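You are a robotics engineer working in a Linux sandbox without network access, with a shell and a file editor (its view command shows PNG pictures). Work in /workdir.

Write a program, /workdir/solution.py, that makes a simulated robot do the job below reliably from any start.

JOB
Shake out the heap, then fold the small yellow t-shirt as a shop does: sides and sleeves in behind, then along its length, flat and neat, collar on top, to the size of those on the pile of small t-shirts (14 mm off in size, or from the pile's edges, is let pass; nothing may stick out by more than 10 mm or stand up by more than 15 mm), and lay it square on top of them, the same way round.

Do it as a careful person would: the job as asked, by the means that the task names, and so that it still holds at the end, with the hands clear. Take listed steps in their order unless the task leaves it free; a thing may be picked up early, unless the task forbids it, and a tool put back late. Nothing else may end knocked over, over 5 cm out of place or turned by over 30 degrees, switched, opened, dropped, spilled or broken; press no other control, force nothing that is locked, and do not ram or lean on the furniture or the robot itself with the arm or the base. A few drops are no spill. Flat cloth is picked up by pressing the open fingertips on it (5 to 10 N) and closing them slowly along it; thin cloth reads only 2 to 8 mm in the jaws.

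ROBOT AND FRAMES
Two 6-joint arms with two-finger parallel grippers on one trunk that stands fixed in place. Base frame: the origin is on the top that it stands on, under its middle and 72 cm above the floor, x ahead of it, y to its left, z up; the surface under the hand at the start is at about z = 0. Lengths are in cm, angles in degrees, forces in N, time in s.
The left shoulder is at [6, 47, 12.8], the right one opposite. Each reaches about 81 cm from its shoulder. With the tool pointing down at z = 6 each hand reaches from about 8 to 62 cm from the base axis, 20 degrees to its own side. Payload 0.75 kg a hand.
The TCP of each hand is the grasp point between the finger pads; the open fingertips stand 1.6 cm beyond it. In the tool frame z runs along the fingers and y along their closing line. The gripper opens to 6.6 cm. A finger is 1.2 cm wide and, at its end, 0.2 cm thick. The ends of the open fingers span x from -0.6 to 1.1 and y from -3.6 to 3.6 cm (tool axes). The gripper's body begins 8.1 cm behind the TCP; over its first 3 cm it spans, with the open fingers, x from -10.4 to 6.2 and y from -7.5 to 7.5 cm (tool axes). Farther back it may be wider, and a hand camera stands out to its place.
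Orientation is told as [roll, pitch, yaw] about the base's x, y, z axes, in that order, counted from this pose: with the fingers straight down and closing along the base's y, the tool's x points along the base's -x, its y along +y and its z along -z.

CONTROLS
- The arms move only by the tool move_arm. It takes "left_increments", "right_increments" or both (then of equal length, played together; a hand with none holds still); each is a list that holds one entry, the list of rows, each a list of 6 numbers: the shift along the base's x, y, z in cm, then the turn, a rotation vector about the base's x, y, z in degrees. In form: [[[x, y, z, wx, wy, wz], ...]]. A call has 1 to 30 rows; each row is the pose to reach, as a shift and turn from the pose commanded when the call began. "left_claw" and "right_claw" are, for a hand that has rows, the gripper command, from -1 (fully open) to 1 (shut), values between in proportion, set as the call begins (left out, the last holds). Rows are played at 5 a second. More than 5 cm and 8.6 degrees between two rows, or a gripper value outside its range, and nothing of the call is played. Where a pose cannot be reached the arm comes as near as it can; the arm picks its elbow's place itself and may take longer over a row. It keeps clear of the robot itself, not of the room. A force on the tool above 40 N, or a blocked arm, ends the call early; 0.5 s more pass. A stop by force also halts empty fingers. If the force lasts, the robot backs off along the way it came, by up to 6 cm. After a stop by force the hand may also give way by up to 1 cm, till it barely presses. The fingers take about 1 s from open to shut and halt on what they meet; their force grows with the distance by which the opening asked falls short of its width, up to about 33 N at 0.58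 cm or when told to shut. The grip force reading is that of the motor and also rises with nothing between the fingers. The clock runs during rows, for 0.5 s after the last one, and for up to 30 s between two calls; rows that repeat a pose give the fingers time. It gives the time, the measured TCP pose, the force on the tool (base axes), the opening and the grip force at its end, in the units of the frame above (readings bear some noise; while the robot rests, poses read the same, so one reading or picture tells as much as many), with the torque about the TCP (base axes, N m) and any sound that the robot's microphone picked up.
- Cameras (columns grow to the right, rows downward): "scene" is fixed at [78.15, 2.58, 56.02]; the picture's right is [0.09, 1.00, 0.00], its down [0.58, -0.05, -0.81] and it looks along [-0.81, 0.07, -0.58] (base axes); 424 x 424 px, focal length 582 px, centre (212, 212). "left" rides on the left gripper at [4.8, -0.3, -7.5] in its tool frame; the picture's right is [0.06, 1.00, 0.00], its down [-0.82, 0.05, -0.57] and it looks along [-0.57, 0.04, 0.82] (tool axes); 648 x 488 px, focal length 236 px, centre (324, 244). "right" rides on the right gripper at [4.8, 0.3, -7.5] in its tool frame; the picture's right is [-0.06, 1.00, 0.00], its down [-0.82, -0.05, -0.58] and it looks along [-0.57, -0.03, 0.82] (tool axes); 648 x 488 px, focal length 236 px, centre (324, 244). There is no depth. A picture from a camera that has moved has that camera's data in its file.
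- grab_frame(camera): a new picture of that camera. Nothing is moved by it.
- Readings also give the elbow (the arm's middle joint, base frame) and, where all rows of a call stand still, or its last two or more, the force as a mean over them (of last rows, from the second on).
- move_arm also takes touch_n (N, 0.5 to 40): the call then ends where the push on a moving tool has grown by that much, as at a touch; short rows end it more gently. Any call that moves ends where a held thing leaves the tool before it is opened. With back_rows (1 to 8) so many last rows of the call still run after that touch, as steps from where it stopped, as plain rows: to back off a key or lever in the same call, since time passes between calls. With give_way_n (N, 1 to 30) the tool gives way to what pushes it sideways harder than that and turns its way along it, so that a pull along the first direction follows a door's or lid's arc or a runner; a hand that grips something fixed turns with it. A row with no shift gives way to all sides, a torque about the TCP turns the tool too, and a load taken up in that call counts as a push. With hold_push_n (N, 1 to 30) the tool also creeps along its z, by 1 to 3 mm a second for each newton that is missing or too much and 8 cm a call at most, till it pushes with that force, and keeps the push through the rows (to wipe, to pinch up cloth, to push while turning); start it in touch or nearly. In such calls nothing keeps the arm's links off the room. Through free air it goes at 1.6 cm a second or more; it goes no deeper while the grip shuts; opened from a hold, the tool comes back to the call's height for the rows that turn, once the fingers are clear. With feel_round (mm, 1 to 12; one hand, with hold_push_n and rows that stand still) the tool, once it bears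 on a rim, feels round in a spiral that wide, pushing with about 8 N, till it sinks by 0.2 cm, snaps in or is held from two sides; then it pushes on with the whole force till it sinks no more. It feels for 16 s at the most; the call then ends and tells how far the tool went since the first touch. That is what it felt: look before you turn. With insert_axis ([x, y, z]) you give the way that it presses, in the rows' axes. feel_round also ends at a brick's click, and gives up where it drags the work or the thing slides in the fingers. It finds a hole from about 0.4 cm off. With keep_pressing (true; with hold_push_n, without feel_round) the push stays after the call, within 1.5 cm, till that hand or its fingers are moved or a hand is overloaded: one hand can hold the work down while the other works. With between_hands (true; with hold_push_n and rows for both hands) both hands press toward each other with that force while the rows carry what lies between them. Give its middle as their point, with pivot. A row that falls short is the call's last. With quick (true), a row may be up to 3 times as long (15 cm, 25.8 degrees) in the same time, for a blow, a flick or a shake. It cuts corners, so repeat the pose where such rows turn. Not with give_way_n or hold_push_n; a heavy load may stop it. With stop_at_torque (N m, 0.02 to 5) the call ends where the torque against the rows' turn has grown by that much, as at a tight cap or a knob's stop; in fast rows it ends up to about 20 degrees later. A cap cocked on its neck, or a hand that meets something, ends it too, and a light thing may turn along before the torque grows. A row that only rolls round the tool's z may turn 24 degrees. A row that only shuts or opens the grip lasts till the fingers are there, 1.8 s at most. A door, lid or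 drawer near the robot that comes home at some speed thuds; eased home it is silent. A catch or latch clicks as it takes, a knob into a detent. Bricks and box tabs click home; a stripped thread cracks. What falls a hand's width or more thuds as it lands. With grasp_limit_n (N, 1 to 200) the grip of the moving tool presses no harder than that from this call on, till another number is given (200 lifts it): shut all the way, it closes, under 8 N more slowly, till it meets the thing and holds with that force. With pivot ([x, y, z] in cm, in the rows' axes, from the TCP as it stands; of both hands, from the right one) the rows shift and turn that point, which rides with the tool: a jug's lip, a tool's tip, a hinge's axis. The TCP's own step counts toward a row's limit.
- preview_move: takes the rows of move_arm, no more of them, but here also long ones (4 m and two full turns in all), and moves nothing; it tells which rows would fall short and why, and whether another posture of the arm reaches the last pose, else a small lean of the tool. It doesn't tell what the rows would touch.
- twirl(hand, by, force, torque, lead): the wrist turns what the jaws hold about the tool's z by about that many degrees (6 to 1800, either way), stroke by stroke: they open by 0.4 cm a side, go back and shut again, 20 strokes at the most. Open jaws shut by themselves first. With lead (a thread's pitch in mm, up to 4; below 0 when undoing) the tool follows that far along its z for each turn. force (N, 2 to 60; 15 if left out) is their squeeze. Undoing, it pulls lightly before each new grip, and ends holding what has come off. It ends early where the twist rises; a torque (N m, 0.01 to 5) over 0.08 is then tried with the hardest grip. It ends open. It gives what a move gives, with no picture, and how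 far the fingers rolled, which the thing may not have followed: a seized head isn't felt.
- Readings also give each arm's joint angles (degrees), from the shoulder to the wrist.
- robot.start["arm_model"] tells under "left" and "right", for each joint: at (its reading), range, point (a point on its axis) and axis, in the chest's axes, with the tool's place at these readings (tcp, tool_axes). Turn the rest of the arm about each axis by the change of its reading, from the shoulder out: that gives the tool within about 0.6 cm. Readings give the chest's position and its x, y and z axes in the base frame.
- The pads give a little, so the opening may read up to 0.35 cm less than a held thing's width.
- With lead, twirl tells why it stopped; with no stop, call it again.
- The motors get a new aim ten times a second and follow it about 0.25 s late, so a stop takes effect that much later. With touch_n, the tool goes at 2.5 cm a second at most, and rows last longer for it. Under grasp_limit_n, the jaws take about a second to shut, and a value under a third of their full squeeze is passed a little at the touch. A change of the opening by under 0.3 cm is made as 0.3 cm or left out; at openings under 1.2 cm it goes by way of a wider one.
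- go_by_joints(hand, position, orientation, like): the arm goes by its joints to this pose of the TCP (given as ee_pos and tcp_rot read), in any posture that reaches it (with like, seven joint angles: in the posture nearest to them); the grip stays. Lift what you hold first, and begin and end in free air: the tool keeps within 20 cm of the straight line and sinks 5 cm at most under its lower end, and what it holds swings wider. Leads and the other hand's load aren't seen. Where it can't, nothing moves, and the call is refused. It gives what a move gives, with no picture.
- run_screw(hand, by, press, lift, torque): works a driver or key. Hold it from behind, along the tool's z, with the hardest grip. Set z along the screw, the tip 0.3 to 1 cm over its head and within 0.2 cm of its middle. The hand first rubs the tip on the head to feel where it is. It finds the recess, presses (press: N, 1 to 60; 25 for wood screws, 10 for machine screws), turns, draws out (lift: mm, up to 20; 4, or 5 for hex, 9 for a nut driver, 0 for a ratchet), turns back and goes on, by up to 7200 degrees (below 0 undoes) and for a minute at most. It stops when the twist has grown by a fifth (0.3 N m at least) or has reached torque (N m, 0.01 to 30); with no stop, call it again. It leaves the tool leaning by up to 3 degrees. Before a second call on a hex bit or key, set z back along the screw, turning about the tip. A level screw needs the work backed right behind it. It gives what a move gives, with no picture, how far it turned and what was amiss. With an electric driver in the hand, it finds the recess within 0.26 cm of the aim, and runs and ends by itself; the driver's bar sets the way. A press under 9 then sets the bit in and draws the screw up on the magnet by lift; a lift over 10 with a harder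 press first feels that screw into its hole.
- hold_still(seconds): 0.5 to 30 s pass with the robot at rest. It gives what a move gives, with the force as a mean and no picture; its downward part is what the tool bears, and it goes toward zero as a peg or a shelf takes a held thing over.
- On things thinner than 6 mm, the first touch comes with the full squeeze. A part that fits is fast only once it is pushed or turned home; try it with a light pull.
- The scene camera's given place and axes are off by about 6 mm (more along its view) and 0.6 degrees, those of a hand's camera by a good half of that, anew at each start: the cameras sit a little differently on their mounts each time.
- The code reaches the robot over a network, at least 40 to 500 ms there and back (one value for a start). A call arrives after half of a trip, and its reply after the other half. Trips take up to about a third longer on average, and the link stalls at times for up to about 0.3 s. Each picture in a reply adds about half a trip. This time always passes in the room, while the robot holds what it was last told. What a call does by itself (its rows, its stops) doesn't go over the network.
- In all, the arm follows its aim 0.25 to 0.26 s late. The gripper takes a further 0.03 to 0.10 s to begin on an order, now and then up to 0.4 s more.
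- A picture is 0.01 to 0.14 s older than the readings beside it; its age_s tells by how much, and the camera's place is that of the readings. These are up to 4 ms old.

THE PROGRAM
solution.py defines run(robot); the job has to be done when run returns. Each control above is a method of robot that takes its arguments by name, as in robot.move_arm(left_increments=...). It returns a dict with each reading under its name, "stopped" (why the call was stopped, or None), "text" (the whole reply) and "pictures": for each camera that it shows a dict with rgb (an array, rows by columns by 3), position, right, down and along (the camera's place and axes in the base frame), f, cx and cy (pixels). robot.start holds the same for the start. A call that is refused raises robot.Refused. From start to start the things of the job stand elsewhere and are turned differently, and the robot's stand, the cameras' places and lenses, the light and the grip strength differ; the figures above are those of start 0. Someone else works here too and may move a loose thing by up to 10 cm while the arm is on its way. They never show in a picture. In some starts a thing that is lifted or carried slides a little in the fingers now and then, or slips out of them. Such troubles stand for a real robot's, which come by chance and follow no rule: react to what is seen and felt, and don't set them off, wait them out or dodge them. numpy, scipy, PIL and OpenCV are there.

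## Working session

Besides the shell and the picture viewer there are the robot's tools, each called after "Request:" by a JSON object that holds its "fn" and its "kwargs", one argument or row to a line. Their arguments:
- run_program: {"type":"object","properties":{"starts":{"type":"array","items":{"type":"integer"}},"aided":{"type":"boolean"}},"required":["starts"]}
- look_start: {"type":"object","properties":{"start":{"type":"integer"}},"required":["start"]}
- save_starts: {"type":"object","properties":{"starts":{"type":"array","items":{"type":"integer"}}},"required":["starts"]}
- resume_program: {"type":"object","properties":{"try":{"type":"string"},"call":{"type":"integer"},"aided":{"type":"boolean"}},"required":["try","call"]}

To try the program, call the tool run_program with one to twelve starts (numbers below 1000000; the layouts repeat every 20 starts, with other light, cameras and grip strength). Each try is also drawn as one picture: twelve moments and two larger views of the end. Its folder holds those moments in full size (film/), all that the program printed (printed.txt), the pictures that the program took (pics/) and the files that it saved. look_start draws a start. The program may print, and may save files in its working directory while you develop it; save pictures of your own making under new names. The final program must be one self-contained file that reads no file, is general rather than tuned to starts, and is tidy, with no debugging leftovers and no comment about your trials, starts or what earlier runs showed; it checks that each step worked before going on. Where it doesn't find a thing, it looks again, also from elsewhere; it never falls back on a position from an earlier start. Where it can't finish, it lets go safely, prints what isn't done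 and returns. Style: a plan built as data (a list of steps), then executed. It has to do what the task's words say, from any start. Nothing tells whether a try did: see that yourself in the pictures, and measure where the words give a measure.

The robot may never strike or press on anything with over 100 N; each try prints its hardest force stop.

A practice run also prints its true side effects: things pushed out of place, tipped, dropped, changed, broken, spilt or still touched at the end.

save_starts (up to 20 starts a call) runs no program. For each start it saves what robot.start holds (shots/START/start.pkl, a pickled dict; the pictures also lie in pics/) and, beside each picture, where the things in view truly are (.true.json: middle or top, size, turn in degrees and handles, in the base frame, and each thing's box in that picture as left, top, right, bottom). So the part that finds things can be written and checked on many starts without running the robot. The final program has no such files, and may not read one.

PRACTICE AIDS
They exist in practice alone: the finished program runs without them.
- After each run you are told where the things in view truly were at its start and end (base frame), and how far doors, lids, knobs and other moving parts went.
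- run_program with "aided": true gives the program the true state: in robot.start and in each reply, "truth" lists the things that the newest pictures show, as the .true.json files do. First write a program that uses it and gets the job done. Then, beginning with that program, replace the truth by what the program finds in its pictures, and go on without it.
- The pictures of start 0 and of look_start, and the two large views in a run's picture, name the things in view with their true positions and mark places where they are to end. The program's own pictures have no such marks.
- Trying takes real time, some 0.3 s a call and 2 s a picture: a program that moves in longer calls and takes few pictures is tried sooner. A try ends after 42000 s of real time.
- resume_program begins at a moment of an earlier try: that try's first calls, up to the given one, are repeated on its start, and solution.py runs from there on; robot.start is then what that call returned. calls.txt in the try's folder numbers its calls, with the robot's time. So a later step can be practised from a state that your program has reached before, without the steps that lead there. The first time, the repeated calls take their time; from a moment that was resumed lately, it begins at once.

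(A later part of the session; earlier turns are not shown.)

```bash
cd /workdir && cmp solution.py dev/final028.py && echo same && wc -l solution.py && ls runs | tail -20 && ls runs/028_start280 && ls runs/028_start280/pics | tail -20
```

```text
same
1676 solution.py
027_start265
027_start267
027_start268
027_start269
027_start270
027_start272
027_start274
027_start275
028_start280
028_start281
028_start283
028_start284
028_start287
028_start288
028_start289
028_start290
028_start294
028_start295
028_start296
028_start299
calls.txt
film
film.png
pics
printed.txt
solution.py
344_right.json
344_right.png
346_right.json
346_right.png
348_right.json
348_right.png
351_right.json
351_right.png
360_right.json
360_right.png
363_right.json
363_right.png
365_right.json
365_right.png
367_right.json
367_right.png
369_right.json
369_right.png
372_right.json
372_right.png
```

```bash
cd /workdir && cat dev/t82.py && for d in runs/028_start*; do echo "== $d"; cat $d/printed.txt | tail -30; done
```

```text
"""top view of the end state in the program's last five pictures; pile outline from the true end pose where given"""
from show import *
import glob
TRUE={241:(29.0,-41.6,-99),242:(36.0,-40.3,-81),245:(28.3,-27.9,-71),246:(29.5,-31.6,-66),247:(28.5,-41.2,-81),251:(37.1,-30,-92),252:(28.4,-33.3,-77),256:(35.1,-31.8,-116),257:(37.5,-26.6,-105),258:(35.4,-31.2,-96),259:(28.2,-33.9,-82)}
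ims=[];labs=[]
for run in sorted(glob.glob('/workdir/runs/026_*')):
    run=run.split('/')[-1]; n=int(run.split('start')[1]); log=load(run); err=errors_of(log); E=looks(log,'report')[-5:]
    V=[view_of(e,err) for e in E]
    said=[e['text'] for e in log if e['what']=='say' and e['text'].startswith('pile')][-1]
    x,y,up=map(float,said.replace('[',' ').replace(']',' ').split()[1:4])
    x,y,yaw=TRUE.get(n,(x,y,up-90)); P=Box(at((x,y)),yaw+90,16.3,17.8)
    C=stack_in(V,P.centre); f=faults(C,P,0); print(n,said[:30],(x,y,yaw+90),faults.note,f)
    s=16; im=crop(V[0],P.frame,5.7,12.5,s); c=lambda a,d:(int((12.5-a)*s),int((12.5+d)*s))
    cv2.rectangle(im,c(8.15,-8.9),c(-8.15,8.9),(255,0,0),1); cv2.rectangle(im,c(9.55,-10.3),c(-9.55,10.3),(0,0,255),1); cv2.rectangle(im,c(6.75,-7.5),c(-6.75,7.5),(0,0,255),1)
    ims.append(im); labs.append(str(n)+('' if n in TRUE else ' (own pile)'))
mont(ims,'/workdir/view/a.jpg',4,400,labs)
== runs/028_start280
Could not pat the shirt flat and neat: the folded shirt is 13 mm off in size
Could not shake the shirt out and lay it face up: stopped in row 2 (right hand): the held thing left the tool; the commanded pose is now the measured one
The shirt lies folded on the pile.
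== runs/028_start281
The shirt lies folded on the pile.
== runs/028_start283
Could not pat the shirt flat and neat: the folded shirt is 16 mm off in size and is 13 mm off the pile's edge
Could not pat the shirt flat and neat: the folded shirt is 16 mm off in size
Could not pat the shirt flat and neat: the folded shirt sticks out by 14 mm
Could not pat the shirt flat and neat: the folded shirt is 20 mm off in size and sticks out by 10 mm
Could not shake the shirt out and lay it face up: stopped in row 4 (right hand): the force on the tool passed its limit at 40 N (the readings are from after the stop); the commanded pose is now the measured one
Could not shake the shirt out and lay it face up: the cloth is not in the fingers
The shirt lies folded on the pile.
== runs/028_start284
The shirt lies folded on the pile.
== runs/028_start287
Could not pat the shirt flat and neat: the folded shirt is 16 mm off in size and is 13 mm off the pile's edge
The shirt lies folded on the pile.
== runs/028_start288
The shirt lies folded on the pile.
== runs/028_start289
The shirt lies folded on the pile.
== runs/028_start290
Could not pat the shirt flat and neat: the folded shirt is 19 mm off in size and is 13 mm off the pile's edge and sticks out by 12 mm
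Could not pat the shirt flat and neat: the folded shirt is 13 mm off the pile's edge and sticks out by 11 mm
Could not shake the shirt out and lay it face up: stopped in row 6 (right hand): the held thing left the tool; the commanded pose is now the measured one
Could not shake the shirt out and lay it face up: stopped in row 1 (right hand): the held thing left the tool; the commanded pose is now the measured one
Could not pat the shirt flat and neat: the folded shirt is 14 mm off the pile's edge and stands up by 16 mm
Could not shake the shirt out and lay it face up: stopped in row 5 (right hand): the held thing left the tool; the commanded pose is now the measured one
Could not pat the shirt flat and neat: the folded shirt stands up by 16 mm
The shirt lies folded on the pile.
== runs/028_start294
Could not shake the shirt out and lay it face up: the cloth is not in the fingers
Could not pat the shirt flat and neat: the folded shirt is 23 mm off in size and is 15 mm off the pile's edge and sticks out by 13 mm
Could not pat the shirt flat and neat: the folded shirt sticks out by 10 mm and stands up by 17 mm
The shirt lies folded on the pile.
== runs/028_start295
Could not shake the shirt out and lay it face up: stopped in row 2 (left hand): the held thing left the tool; the commanded pose is now the measured one
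Could not pat the shirt flat and neat: the folded shirt sticks out by 9 mm
Could not shake the shirt out and lay it face up: stopped in row 2 (right hand): the held thing left the tool; the commanded pose is now the measured one
Could not pat the shirt flat and neat: the folded shirt is 14 mm off in size
Could not shake the shirt out and lay it face up: the cloth is not in the fingers
Could not pat the shirt flat and neat: the folded shirt is 23 mm off in size and is 14 mm off the pile's edge and sticks out by 13 mm
Not done: the folded shirt is 16 mm off in size
== runs/028_start296
Could not shake the shirt out and lay it face up: stopped in row 4 (left hand): the held thing left the tool; the commanded pose is now the measured one
The shirt lies folded on the pile.
== runs/028_start299
Could not pat the shirt flat and neat: the folded shirt is 13 mm off in size
Could not shake the shirt out and lay it face up: the cloth is not in the fingers
The shirt lies folded on the pile.
```

View /workdir/runs/028_start289/film.png

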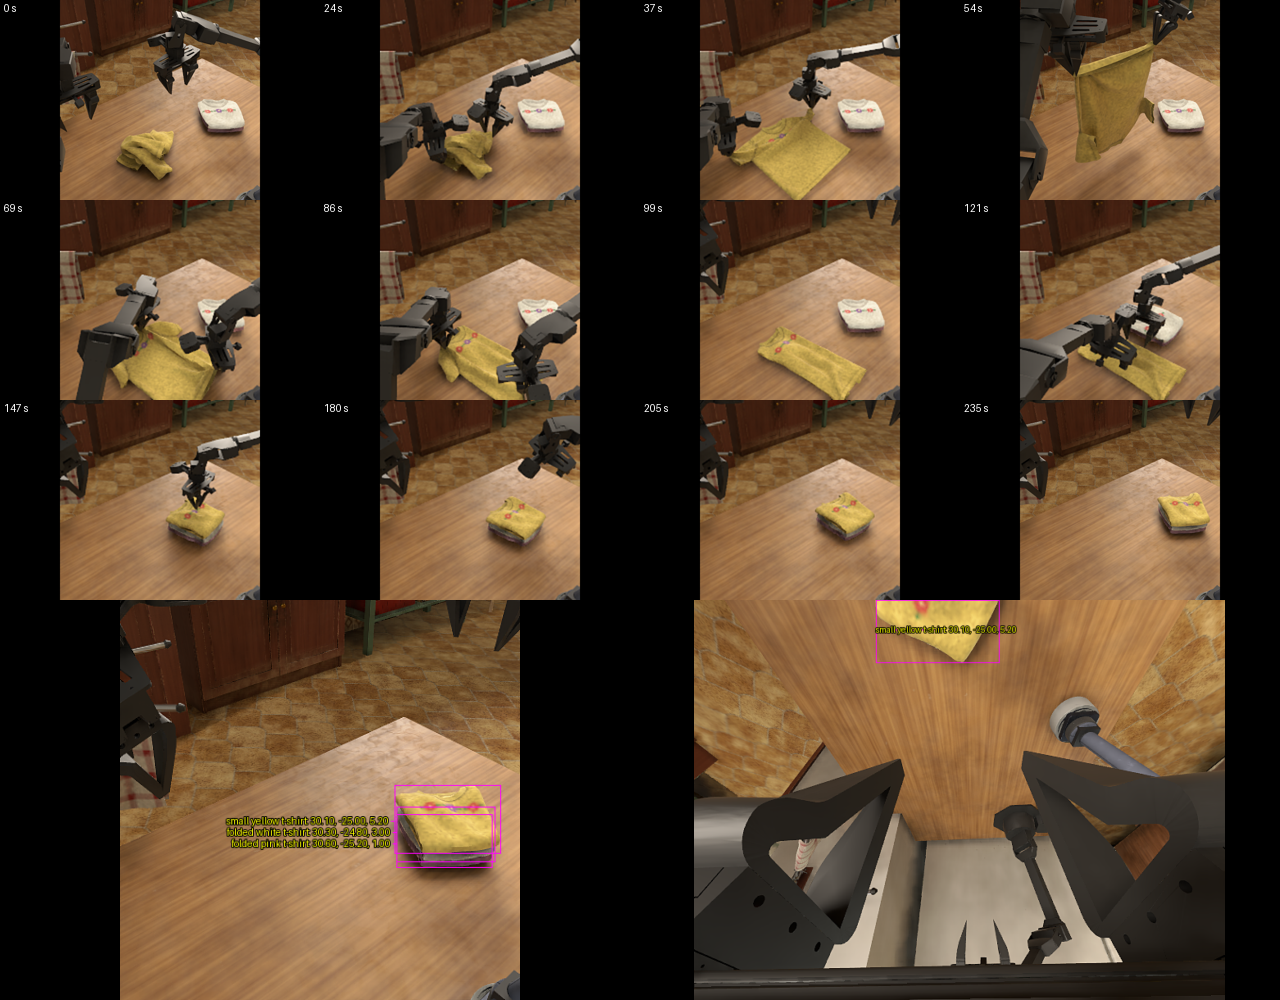

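```bash
cd /workdir && sed -n 1,560p solution.py
```

```text
"""Shakes out the small yellow t-shirt, folds it as a shop does and lays it on the pile.

Both hands shake the shirt until it lies flat and face up, tuck its sides in behind, and lift the strip by its middle
so that it doubles up on the pile. For that the pile is slid to where both hands reach it, and back afterwards.
The steps are listed in PLAN, at the end. Lengths are in cm and angles in degrees, in the base frame.
"""
import contextlib
import itertools
from typing import NamedTuple

import cv2
import numpy as np
from scipy.ndimage import (binary_fill_holes, distance_transform_edt, gaussian_filter1d, map_coordinates,
                           maximum_filter1d, minimum_filter1d)
from scipy.optimize import least_squares
from scipy.spatial import cKDTree
from scipy.spatial.transform import Rotation

# ---------------------------------------------------------------- geometry

HANDS = ("left", "right")
SIDE = {"left": 1, "right": -1}
OTHER = {"left": "right", "right": "left"}
SHOULDER = {hand: np.array([6.0, 47.0 * SIDE[hand], 12.8]) for hand in HANDS}
UPPER_ARM, FOREARM, WRIST_TO_TIP, TCP_TO_TIP = 30.6, 30.0, 21.6, 1.6
FULL_GAP = 6.6
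UP = np.array([0.0, 0.0, 1.0])


def norm(v):
    return np.sqrt(np.square(v).sum(-1))


def unit(v):
    return np.asarray(v, float) / np.maximum(norm(v), 1e-9)[..., None]


def dot(a, b):
    return (a * b).sum(-1)


def cross(a, b):
    return a[..., [1, 2, 0]] * b[..., [2, 0, 1]] - a[..., [2, 0, 1]] * b[..., [1, 2, 0]]


def at(point, z=0.0):
    """The point at height z over or under the given one."""
    return np.array([point[0], point[1], z], float)


def heading(degrees):
    angle = np.radians(degrees)
    return np.array([np.cos(angle), np.sin(angle), 0 * angle]).T


def azimuth(v):
    return np.degrees(np.arctan2(v[1], v[0]))


def wrap(degrees):
    return (degrees + 180) % 360 - 180


def turn(vector):
    """Rotation matrix of a rotation vector in degrees."""
    return cv2.Rodrigues(np.radians(np.asarray(vector, float)))[0]


def turn_between(a, b):
    return Rotation.from_matrix(b @ a.T).as_rotvec(degrees=True)


def attitude(yaw, lean=0.0, toward=None):
    """The fingers turned by yaw, their tips leaning toward an azimuth (the yaw, if none is given)."""
    return turn(lean * heading((yaw if toward is None else toward) - 90)) @ turn(yaw * UP)


class Pose(NamedTuple):
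    """The point between the fingertips, and the hand's turn from pointing straight down."""
    tip: np.ndarray
    rot: np.ndarray

    @property
    def tcp(self):
        return self.tip + TCP_TO_TIP * self.rot[:, 2]

    def shifted(self, by):
        return Pose(self.tip + by, self.rot)

    def toward(self, other, part):
        return Pose(self.tip + part * (other.tip - self.tip),
                    turn(part * turn_between(self.rot, other.rot)) @ self.rot)


def outward(hand, point):
    """Azimuth of a point as seen from the hand's shoulder."""
    return azimuth(at(point) - SHOULDER[hand])


def joint_lines(hand, pose):
    """A point on each of the six joint axes and its direction, from the shoulder out. Takes many poses at once."""
    shoulder, along = SHOULDER[hand], -pose.rot[..., 2]
    wrist = pose.tip - WRIST_TO_TIP * along
    reach, span = unit(wrist - shoulder), np.clip(norm(wrist - shoulder), 5, UPPER_ARM + FOREARM - 0.01)[..., None]
    across = unit(cross(UP, reach))
    ahead = (UPPER_ARM ** 2 + span ** 2 - FOREARM ** 2) / (2 * span)
    elbow = shoulder + ahead * reach + np.sqrt(UPPER_ARM ** 2 - ahead ** 2) * cross(reach, across)
    forearm = unit(wrist - elbow)
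    hinge = unit(cross(forearm, along))
    return [(shoulder, UP), (shoulder, across), (elbow, across), (wrist, forearm), (wrist, hinge), (wrist, along)]


def bends(hand, pose):
    """The angles of the shoulder's lifting joint and of the elbow."""
    _, (shoulder, across), (elbow, _), (_, forearm) = joint_lines(hand, pose)[:4]
    pitches = [np.degrees(np.arctan2(cross(UP, link) @ across, link[2])) for link in (elbow - shoulder, forearm)]
    return np.diff(pitches, prepend=0)


def displaced(lines, offsets, point, rot):
    """Where a frame on the hand gets to when each joint is turned by its offset."""
    for (origin, axis), offset in zip(lines[::-1], offsets[::-1]):
        step = turn(axis * offset)
        point, rot = origin + step @ (point - origin), step @ rot
    return point, rot


# Balls (x, y, z, radius) round the fingers, their rail, the camera, the motor and the wrist, from the fingertips.
HAND_BALLS = np.array([[0, 0, 1.5, 1.5], [0, -2, 6.5, 2.6], [0, 2, 6.5, 2.6], [0, -5, 11.2, 3.4], [0, 5, 11.2, 3.4],
                       [-3, 0, 12, 4], [7, 0, 13, 4.6], [0, 0, 17, 4], [0, 0, 21.6, 4.5]])
FOREARM_BALLS = np.linspace(0.2, 1, 5)[:, None]
RADII = np.r_[HAND_BALLS[:, 3], np.full(len(FOREARM_BALLS), 4.0)]
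TOWEL_RAIL = np.array([[56.5, 25.7, 35], [62, 27.7, 35]])  # The end of the rail that reaches over the table.


def arm_balls(hand, pose):
    """The middles of balls that cover the hand and the forearm."""
    (elbow, _), (wrist, _) = joint_lines(hand, pose)[2:4]
    return np.concatenate([pose.tip + HAND_BALLS[:, :3] @ pose.rot.swapaxes(-1, -2),
                           wrist[..., None, :] + FOREARM_BALLS * (elbow - wrist)[..., None, :]], -2)


def room_between(poses):
    a, b = (arm_balls(hand, poses[hand]) for hand in HANDS)
    return (norm(a[..., None, :] - b[..., None, :, :]) - RADII[:, None] - RADII).min((-1, -2))


def wrist_roll(hand, pose):
    hinge = joint_lines(hand, pose)[4][1]
    return np.degrees(np.arctan2(dot(hinge, pose.rot[..., 0]), dot(hinge, pose.rot[..., 1])))


def in_reach(hand, pose, spare=1.0):
    """Whether the arm gets there with its wrist bent and clear of the table, the post, the wall, the rail and itself."""
    _, (shoulder, across), (elbow, _), (wrist, forearm), (_, hinge), (_, along) = joint_lines(hand, pose)
    bend = np.degrees(np.arccos(np.clip(dot(forearm, along), -1, 1)))
    balls, body = arm_balls(hand, pose), slice(3, len(HAND_BALLS))
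    own_arm = [at(shoulder, 4)] + [shoulder + part * (elbow - shoulder)[..., None, :] for part in np.arange(0, 1, 0.2)]
    margins = [norm(wrist - shoulder) - 14, 59.8 - norm(wrist - shoulder), (elbow[..., 2] - 24) / 1.5,
               (bend - 12) / 6, (121 - bend) / 4, (dot(hinge, across) + 0.5) / 0.3,
               (dot(hinge, pose.rot[..., 1]) + 0.98) / 0.05, SHOULDER["left"][1] + 2.5 - elbow[..., 1],
               (balls[..., body, 2] - RADII[body]).min(-1),
               (norm(balls[..., :2]) - RADII - np.where(balls[..., 2] < 10, 4.0, 2.5)).min(-1),
               *((norm(balls[..., body, :] - spot) - RADII[body]).min(-1) - 5 for spot in (*own_arm, *TOWEL_RAIL))]
    return np.min(margins, 0) > spare


# ---------------------------------------------------------------- cameras

CELL = 0.25
MAP_ORIGIN = np.array([-4.0, -68.0])
MAP = np.stack(np.meshgrid(np.arange(MAP_ORIGIN[0], 74, CELL), np.arange(MAP_ORIGIN[1], 50, CELL), [0.0],
                           indexing="ij"), -1)[:, :, 0]
# How far each camera's data may be off: six joint offsets, then the mount's shift and turn.
SPREAD = {"left": np.array([1.2, 0.5, 0.5, 3, 3, 3, 0.25, 0.25, 0.25, 0.3, 0.3, 0.3]),
          "right": np.array([1.2, 0.5, 0.5, 3, 3, 3, 0.25, 0.25, 0.25, 0.3, 0.3, 0.3]),
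          "scene": np.array([0.5, 0.5, 0.8, 0.5, 0.5, 0.5])}

# Corners round one finger, from its tip.
FINGER = np.array([[-0.6, 0, 0], [0.6, 0, 0], [-0.6, 0.3, 0], [-1.6, 0, 7], [1.4, 0, 7], [-1.9, 4.5, 6], [1.4, 4.5, 6],
                   [-2, 5, 9], [3, 0, 9]])


def blur(image, sigma):
    return cv2.GaussianBlur(np.asarray(image, np.float32), (0, 0), sigma)


def disc(radius):
    return cv2.getStructuringElement(cv2.MORPH_ELLIPSE, (2 * radius + 1, 2 * radius + 1))


def grown(mask, radius):
    return cv2.dilate(mask.astype(np.uint8), disc(radius)) > 0


def shrunk(mask, radius):
    return cv2.erode(mask.astype(np.uint8), disc(radius)) > 0


def largest(mask):
    count, labels, stats, _ = cv2.connectedComponentsWithStats(mask.astype(np.uint8))
    return labels == 1 + stats[1:, cv2.CC_STAT_AREA].argmax() if count > 1 else mask


class View:
    """One picture, its camera's place, and what each pixel shows by its colour."""

    def __init__(self, camera, picture, reading=None, gap=FULL_GAP, table_colour=None):
        self.camera, self.rgb, self.focal, self.reading, self.gap = camera, picture["rgb"], picture["f"], reading, gap
        self.centre = np.array([picture["cx"], picture["cy"]]) - 0.5
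        axes = np.array([picture["right"], picture["down"], picture["along"]]).T
        self.told = np.array(picture["position"], float), Rotation.from_matrix(axes).as_matrix()
        self.place, self.axes = self.told
        self.lines = joint_lines(camera, reading) if camera in HANDS else []
        self.light = np.log(self.rgb.sum(2, dtype=np.float32) + 30)
        self._sort_colours(table_colour)

    def _sort_colours(self, known):
        """Colours are judged against the table's, which takes out the camera's cast and exposure."""
        smooth = blur(self.rgb, 0.8) + 3
        red, green, blue = np.log(smooth).transpose(2, 0, 1)
        warm, gold, level = red - green, green - blue, smooth.sum(2)
        rows, columns = np.indices(level.shape)
        rays = self.rays(np.stack([columns, rows], -1))
        spots = self.place + rays * (self.place[2] / np.maximum(-rays[..., 2:], 1e-3))
        table = (abs(spots[..., 0] - 35) < 30) & (abs(spots[..., 1] + 5) < 50) & (warm + gold > 0.25) & (level > 130)
        if known:
            table &= (abs(warm - known[0]) < 0.12) & (abs(gold - known[1] - 1.5 * (warm - known[0])) < 0.1)
        if table.sum() < 2000:
            self.table_colour = known or [np.median(a) for a in (warm, gold, level)]
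        else:
            self.table_colour = [np.median(a[table]) for a in (warm, gold, level)]
        warm0, gold0, level0 = self.table_colour
        self.tint = (gold - gold0) - 1.5 * (warm - warm0)
        self.pale = (gold0 + warm0) - (gold + warm)
        self.level = level / level0
        glaring = smooth[..., 1] > 240  # Overexposed cloth looks paler than it is.
        self.yellow = (self.tint > 0.23) & (self.pale < np.where(glaring, 0.6, 0.35)) & (self.level > 0.2)
        self.white = (self.pale > 0.4) & (self.level > 0.7) & ~self.yellow
        self.petal = (self.tint < -0.25) & (self.level > 0.3)
        self.wood = shrunk((abs(self.tint) < 0.2) & (abs(self.pale) < 0.4) & (self.level > 0.35), 2)

    def correct(self, error):
        (place, axes), self.error = self.told, error
        self.place, self.axes = displaced(self.lines, error[:-6], place + axes @ error[-6:-3], axes @ turn(error[-3:]))

    def open_pixels(self):
        """The pixels that the camera's own fingers leave free."""
        fingers = np.zeros(self.light.shape, np.uint8)
        if self.reading:
            tip, rot = displaced(self.lines, self.error[:-6], *self.reading)
            for side in (1, -1):
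                corners = tip + ((FINGER + [0, self.gap / 2, 0]) * [1, side, 1]) @ rot.T
                cv2.fillConvexPoly(fingers, cv2.convexHull(self.pixels(corners).astype(np.int32)), 1)
        return ~grown(fingers, 9)

    def rays(self, pixels):
        flat = (pixels - self.centre) / self.focal
        return np.concatenate([flat, np.ones_like(flat[..., :1])], -1) @ self.axes.T

    def spots(self, pixels, z=0.0):
        rays = self.rays(pixels)
        return self.place + rays * ((z - self.place[2]) / rays[..., 2:])

    def pixels(self, points):
        local = (points - self.place) @ self.axes
        return self.centre + self.focal * local[..., :2] / np.maximum(local[..., 2:], 1e-2)

    def sample(self, image, points):
        """The values that an image of this view has at a grid of points; zero outside of the view."""
        where = np.clip(self.pixels(points), -9, 9999).astype(np.float32)
        return cv2.remap(np.asarray(image, np.float32), where, None, cv2.INTER_LINEAR)


def feature_matches(views):
    """Pairs of pixels that show the same spot of the room, for the pairs of views of one hand."""
    sift = cv2.SIFT_create(2000, contrastThreshold=0.01)
    found = [sift.detectAndCompute(cv2.cvtColor(view.rgb, cv2.COLOR_RGB2GRAY), None) for view in views]
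    matches = []
    for (a, (keys_a, marks_a)), (b, (keys_b, marks_b)) in itertools.combinations(zip(views, found), 2):
        if a.camera != b.camera or min(len(keys_a), len(keys_b)) < 25:
            continue
        pairs = np.array([keys_a[best.queryIdx].pt + keys_b[best.trainIdx].pt
                          for best, second in cv2.BFMatcher().knnMatch(marks_a, marks_b, k=2)
                          if best.distance < 0.75 * second.distance]).reshape(-1, 4) - 0.25
        pairs = pairs[norm(pairs[:, :2] - pairs[:, 2:]) > 3]
        if len(pairs) < 25:
            continue
        _, agree = cv2.findEssentialMat((pairs[:, :2] - a.centre) / a.focal, (pairs[:, 2:] - b.centre) / b.focal,
                                        np.eye(3), cv2.RANSAC, 0.999, 1 / a.focal)
        if agree is not None and np.count_nonzero(agree) >= 22:
            pairs = pairs[agree.ravel() > 0]
            matches.append((a, b, pairs[::1 + len(pairs) // 150]))
    return matches


def grain_map(view):
    """The table's grain as seen from straight above, and where the view shows it."""
    shown = (view.sample(view.wood, MAP) > 0.5) & (norm(MAP - at(view.place)) < 1.7 * view.place[2])
    light = view.sample(blur(view.light, 0.8), MAP) * shown
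    fine, coarse = (blur(light, sigma) / (blur(shown, sigma) + 1e-4) for sigma in (0.7, 2.5))
    shown = shrunk(shown, 3)
    return np.clip(fine - coarse, -0.05, 0.05) * shown, shown


def grain_matches(views, search, half=14):
    """Pairs of pixels that show the same spot of the table, each with a weight for either direction."""
    matches = []
    grains = [grain_map(view) for view in views]
    wide = half + search
    for (a, (grain_a, shown_a)), (b, (grain_b, shown_b)) in itertools.combinations(zip(views, grains), 2):
        shared = cv2.blur(np.float32(shown_a & shown_b), (2 * half + 1, 2 * half + 1))
        rows = []
        for i, j in wide + 18 * np.argwhere(shared[wide:-wide:18, wide:-wide:18] > 0.97):
            score = cv2.matchTemplate(grain_b[i - wide:i + wide + 1, j - wide:j + wide + 1],
                                      grain_a[i - half:i + half + 1, j - half:j + half + 1], cv2.TM_CCOEFF_NORMED)
            u, v = np.unravel_index(score.argmax(), score.shape)
            if score[u, v] < 0.55 or min(u, v) == 0 or max(u, v) == 2 * search:
                continue
            peak = score[u - 1:u + 2, v - 1:v + 2].astype(float)
            slope = np.array([peak[2, 1] - peak[0, 1], peak[1, 2] - peak[1, 0]]) / 2
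            skew = (peak[0, 2] + peak[2, 0] - peak[2, 2] - peak[0, 0]) / 4
            curve = np.array([[2 * peak[1, 1] - peak[2, 1] - peak[0, 1], skew],
                              [skew, 2 * peak[1, 1] - peak[1, 2] - peak[1, 0]]])
            sharpness, directions = np.linalg.eigh(curve)
            if sharpness[0] > 1e-6:
                shift = np.clip(np.linalg.solve(curve, slope), -1, 1) + [u - search, v - search]
                weight = (directions * np.sqrt(sharpness / sharpness[1]) * [0.5, 1]).T
                rows.append(np.r_[a.pixels(MAP[i, j]), b.pixels(MAP[i, j] + at(shift * CELL)), weight.ravel()])
        if len(rows) > 3:
            matches.append((a, b, np.array(rows)))
    return matches


def fit_camera_errors(views):
    """The errors that make all views agree, and for each hand how many spots of the table bear them out."""
    def errors(scaled):
        return {name: part * SPREAD[name] for name, part in zip(SPREAD, np.split(scaled, [12, 24]))}

    def off_line(a, b, pairs):
        rays_a, rays_b, base = a.rays(pairs[:, :2]), b.rays(pairs[:, 2:]), b.place - a.place
        plane_a, plane_b = np.cross(base, rays_a), np.cross(base, rays_b)
        scale = np.hypot(norm(plane_b @ a.axes[:, :2]), norm(plane_a @ b.axes[:, :2]))
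        return a.focal * (rays_a * plane_b).sum(1) / scale

    def off_spot(a, b, rows):
        apart = (a.spots(rows[:, :2]) - b.spots(rows[:, 2:4]))[:, :2]
        return np.einsum("nij,nj->ni", rows[:, 4:].reshape(-1, 2, 2), apart) / 0.1

    def misfit(scaled):
        for view in views:
            view.correct(errors(scaled)[view.camera])
        off = np.concatenate([[0.0]] + [off_line(*m) for m in features] + [off_spot(*m).ravel() for m in grain])
        return np.r_[off / (1 + off ** 2) ** 0.4, 1.5 * scaled]

    features, grain, scaled = feature_matches(views), [], np.zeros(30)
    for search in (0, 12, 6):
        if search:
            grain = grain_matches(views, search)
        scaled = least_squares(misfit, scaled, max_nfev=30, ftol=1e-4).x
        misfit(scaled)
    support = {hand: sum(int((norm(off_spot(*m)) < 1).sum()) for m in grain if hand in (m[0].camera, m[1].camera))
               for hand in HANDS}
    return errors(scaled), support


# ---------------------------------------------------------------- arms

SAG = 1.1  # A hand that has borne on something hangs lower by this much once it is free.
FRICTION = np.array([0.7, 0.4])  # Degrees by which the shoulder and the elbow stay behind their command.
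MOST_ROWS, LONGEST_ROW = 30, np.array([4.95, 8.5])


class Setback(Exception):
    """A step did not work out."""


class Spoilt(Setback):
    """The shirt does not lie as it should and has to be shaken out again."""


def spaced(stations, step, turn_step):
    """The stations ({hand: pose}) with as many put in between as it takes to keep to these steps."""
    rows = stations[:1]
    for station in stations[1:]:
        legs = {hand: (pose, station.get(hand, pose)) for hand, pose in rows[-1].items()}
        count = max(max(norm(b.tcp - a.tcp) / step, norm(turn_between(a.rot, b.rot)) / turn_step) for a, b in legs.values())
        rows += [{hand: a.toward(b, part) for hand, (a, b) in legs.items()} for part in np.linspace(0, 1, int(count) + 2)[1:]]
    return rows


class Arms:
    """Moves the fingertips to true poses, making up for friction and for the errors that the cameras have shown."""

    def __init__(self, robot):
        self.robot, self.state = robot, robot.start
        self.errors = {name: 0 * spread for name, spread in SPREAD.items()}
        self.command = {hand: self.reading(hand) for hand in HANDS}
        self.aim = dict(self.command)
        self.leads = dict.fromkeys(HANDS, 0 * FRICTION)
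        self.table_colours = {}

    def reading(self, hand):
        rot = Rotation.from_euler("xyz", self.state[hand + "_tcp_rot"], degrees=True).as_matrix()
        return Pose(np.array(self.state[hand + "_ee_pos"]) - TCP_TO_TIP * rot[:, 2], rot)

    def pose(self, hand):
        reading = self.reading(hand)
        return Pose(*displaced(joint_lines(hand, reading), self.errors[hand][:6], *reading))

    def gap(self, hand):
        return self.state[hand + "_finger_gap"]

    def look(self, camera, picture=None):
        picture = picture or self.robot.grab_frame(camera=camera)["pictures"][camera]
        hand = (self.reading(camera), self.gap(camera)) if camera in HANDS else ()
        view = View(camera, picture, *hand, table_colour=self.table_colours.get(camera))
        self.table_colours.setdefault(camera, view.table_colour)
        view.correct(self.errors[camera])
        return view

    def led(self, hand, pose, offsets=0):
        return Pose(*displaced(joint_lines(hand, pose), np.r_[0, self.leads[hand], 0, 0, 0] - offsets, *pose))

    def steer(self, hand, pose):
        """The command that brings the hand on from its last aim to this pose."""
        change = bends(hand, pose) - bends(hand, self.aim[hand])
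        self.leads[hand] = np.clip(self.leads[hand] + 2.5 * change, -FRICTION, FRICTION)
        self.aim[hand], self.command[hand] = pose, self.led(hand, pose, self.errors[hand][:6])
        return self.command[hand]

    def play(self, paths, gaps=None, **options):
        """Plays one pose a row for each hand; gaps are the finger openings to set at the start."""
        rows = {hand: [self.command[hand]] + [self.steer(hand, pose) for pose in path] for hand, path in paths.items()}
        rows = spaced([dict(zip(rows, row)) for row in zip(*rows.values())], *LONGEST_ROW * (3 if "quick" in options else 1))
        for first in range(0, len(rows) - 1, MOST_ROWS):
            start, *played = rows[first:first + MOST_ROWS + 1]
            call = {hand + "_claw": float(1 - 2 * gap / FULL_GAP) for hand, gap in (gaps or {}).items() if hand in paths}
            for hand, pose in start.items():
                call[hand + "_increments"] = [[np.r_[row[hand].tcp - pose.tcp, turn_between(pose.rot, row[hand].rot)].tolist()
                                               for row in played]]
            self.state = self.robot.move_arm(**call, **options)
            arrived = not self.state["stopped"] and all(norm(self.reading(hand).tip - pose.tip) < 5
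                                                        for hand, pose in played[-1].items())
            if self.state["stopped"] or "hold_push_n" in options:
                self.leads.update(dict.fromkeys(paths, 0 * FRICTION))
                self.take_stock(*paths, sag=SAG)
            elif not arrived or "out of reach" in self.state["text"]:
                self.take_stock(*paths)
            if not arrived:
                return False
        return True

    def take_stock(self, *hands, sag=0.0):
        """Counts the next move from where these hands have got to, which makes up for their trailing."""
        for hand in hands:
            self.command[hand] = self.led(hand, self.reading(hand)).shifted(-sag * UP)
            self.aim[hand] = self.pose(hand).shifted(-sag * UP)

    def move(self, *stations, gaps=None, step=4.0, rest=0):
        """Goes through stations ({hand: pose}) on straight lines, by step cm a row at the most."""
        options = {"quick": True} if step > LONGEST_ROW[0] else {}
        start = {hand: self.aim[hand] for station in stations for hand in station}
        rows = spaced([start, *stations], step, 20 if options else 7)
        return self.play({hand: [row[hand] for row in rows[1:] + rows[-1:] * rest] for hand in start}, gaps, **options)


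# ---------------------------------------------------------------- the shirt as seen from above

# The shirt's pattern: how far each place is from the middle line, and how far down from the collar.
NAPE, NECK, SEAM, CUFF_TOP, CUFF_END = (0, 1.2), (4.4, 0), (11.2, 3.3), (20.0, 10.2), (16.2, 16.0)
ARMPIT, HEM_CORNER, HEM_MIDDLE = (12.4, 14.8), (12.7, 34.2), (0, 34.6)
HALF_PATTERN = np.array([NAPE, NECK, SEAM, CUFF_TOP, CUFF_END, ARMPIT, HEM_CORNER, HEM_MIDDLE], float)
PATTERN = np.r_[HALF_PATTERN, HALF_PATTERN[-2:0:-1] * [-1, 1]]
PACE = 0.5


class Frame(NamedTuple):
    """Where a shirt lies: the point between the collar's two tips, and the azimuth from hem to collar."""
    origin: np.ndarray
    up: float

    @property
    def axes(self):
        return np.stack([heading(self.up + 90), -heading(self.up)], -2)

    def point(self, place, side=1):
        return self.origin + np.multiply(place, [side, 1]) @ self.axes

    def place(self, points):
        return dot((points - self.origin)[..., None, :], self.axes)


LEVEL = Frame(np.zeros(3), 0.0)


def paced(loop, smoothing):
    """Evenly spaced points along a closed line, running anticlockwise, and the outward normal at each."""
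    loop = loop if cv2.contourArea(np.float32(loop[:, :2]), True) > 0 else loop[::-1]
    loop = np.r_[loop, loop[:1]]
    run = np.r_[0, np.cumsum(norm(np.diff(loop, axis=0)))]
    points = np.stack([np.interp(np.arange(0, run[-1], PACE), run, column) for column in loop.T], 1)
    ahead = gaussian_filter1d(points, smoothing, axis=0, order=1, mode="wrap")
    return points, np.cross(ahead, UP) / np.maximum(norm(ahead), 1e-6)[:, None]


class Patch:
    """A region of the map with its outline."""

    def __init__(self, mask, seen):
        self.mask = binary_fill_holes(largest(blur(mask, 0.8) > 0.5))
        self.seen = seen & ~grown(mask & ~grown(self.mask, 2), 2)
        self.area = self.mask.sum() * CELL ** 2
        self.depth = CELL * (distance_transform_edt(self.mask) - distance_transform_edt(~self.mask) + 0.5 - self.mask)
        self.outline = self.normals = np.zeros((0, 3))
        if self.area > 4:
            cells = max(cv2.findContours(np.uint8(self.mask), cv2.RETR_EXTERNAL, cv2.CHAIN_APPROX_NONE)[0], key=len)
            loop = gaussian_filter1d(MAP[cells[:, 0, 1], cells[:, 0, 0]], 0.8, axis=0, mode="wrap")
            self.outline, self.normals = paced(loop, 1.2)
            self.outline += self.normals * CELL / 2
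            self.centre = MAP[self.mask].mean(0)
        self.in_sight = on_map(shrunk(seen, 3), self.outline) > 0.5

    def corners(self):
        """The outline's convex corners, each with its inward direction and how sharp it is."""
        def bend(reach):
            back, ahead = (np.roll(self.outline, by, 0) - self.outline for by in (reach, -reach))
            return wrap(azimuth(ahead.T) - azimuth(-back.T)), back + ahead

        (fine, _), (coarse, inward) = bend(2), bend(5)
        sharpness = np.minimum(fine + 15, coarse) / 90
        peaks = (fine + coarse == maximum_filter1d(fine + coarse, 9, mode="wrap")) & (sharpness > 0.4)
        peaks &= minimum_filter1d(self.in_sight, 5, mode="wrap")
        return [Corner(self.outline[i], unit(inward[i]), min(sharpness[i], 1.0)) for i in np.flatnonzero(peaks)]


class Corner(NamedTuple):
    point: np.ndarray
    inward: np.ndarray
    worth: float


def on_map(values, points):
    cells = (np.asarray(points)[..., :2] - MAP_ORIGIN) / CELL
    return map_coordinates(np.float32(values), cells.reshape(-1, 2).T, order=1, mode="nearest").reshape(cells.shape[:-1])


def seen_from(view, pixels, z, region=True):
    seen = view.sample(view.open_pixels(), MAP + z * UP) > 0.99
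    return Patch(region & seen & (view.sample(pixels, MAP + z * UP) > 0.5), seen)


def common(patches):
    """What some view shows and no view rules out."""
    shown = np.any([patch.mask for patch in patches], 0)
    ruled_out = np.any([patch.seen & (patch.depth < -CELL) for patch in patches], 0)
    return Patch(shown & ~ruled_out, np.any([patch.seen for patch in patches], 0))


class Cloth:
```

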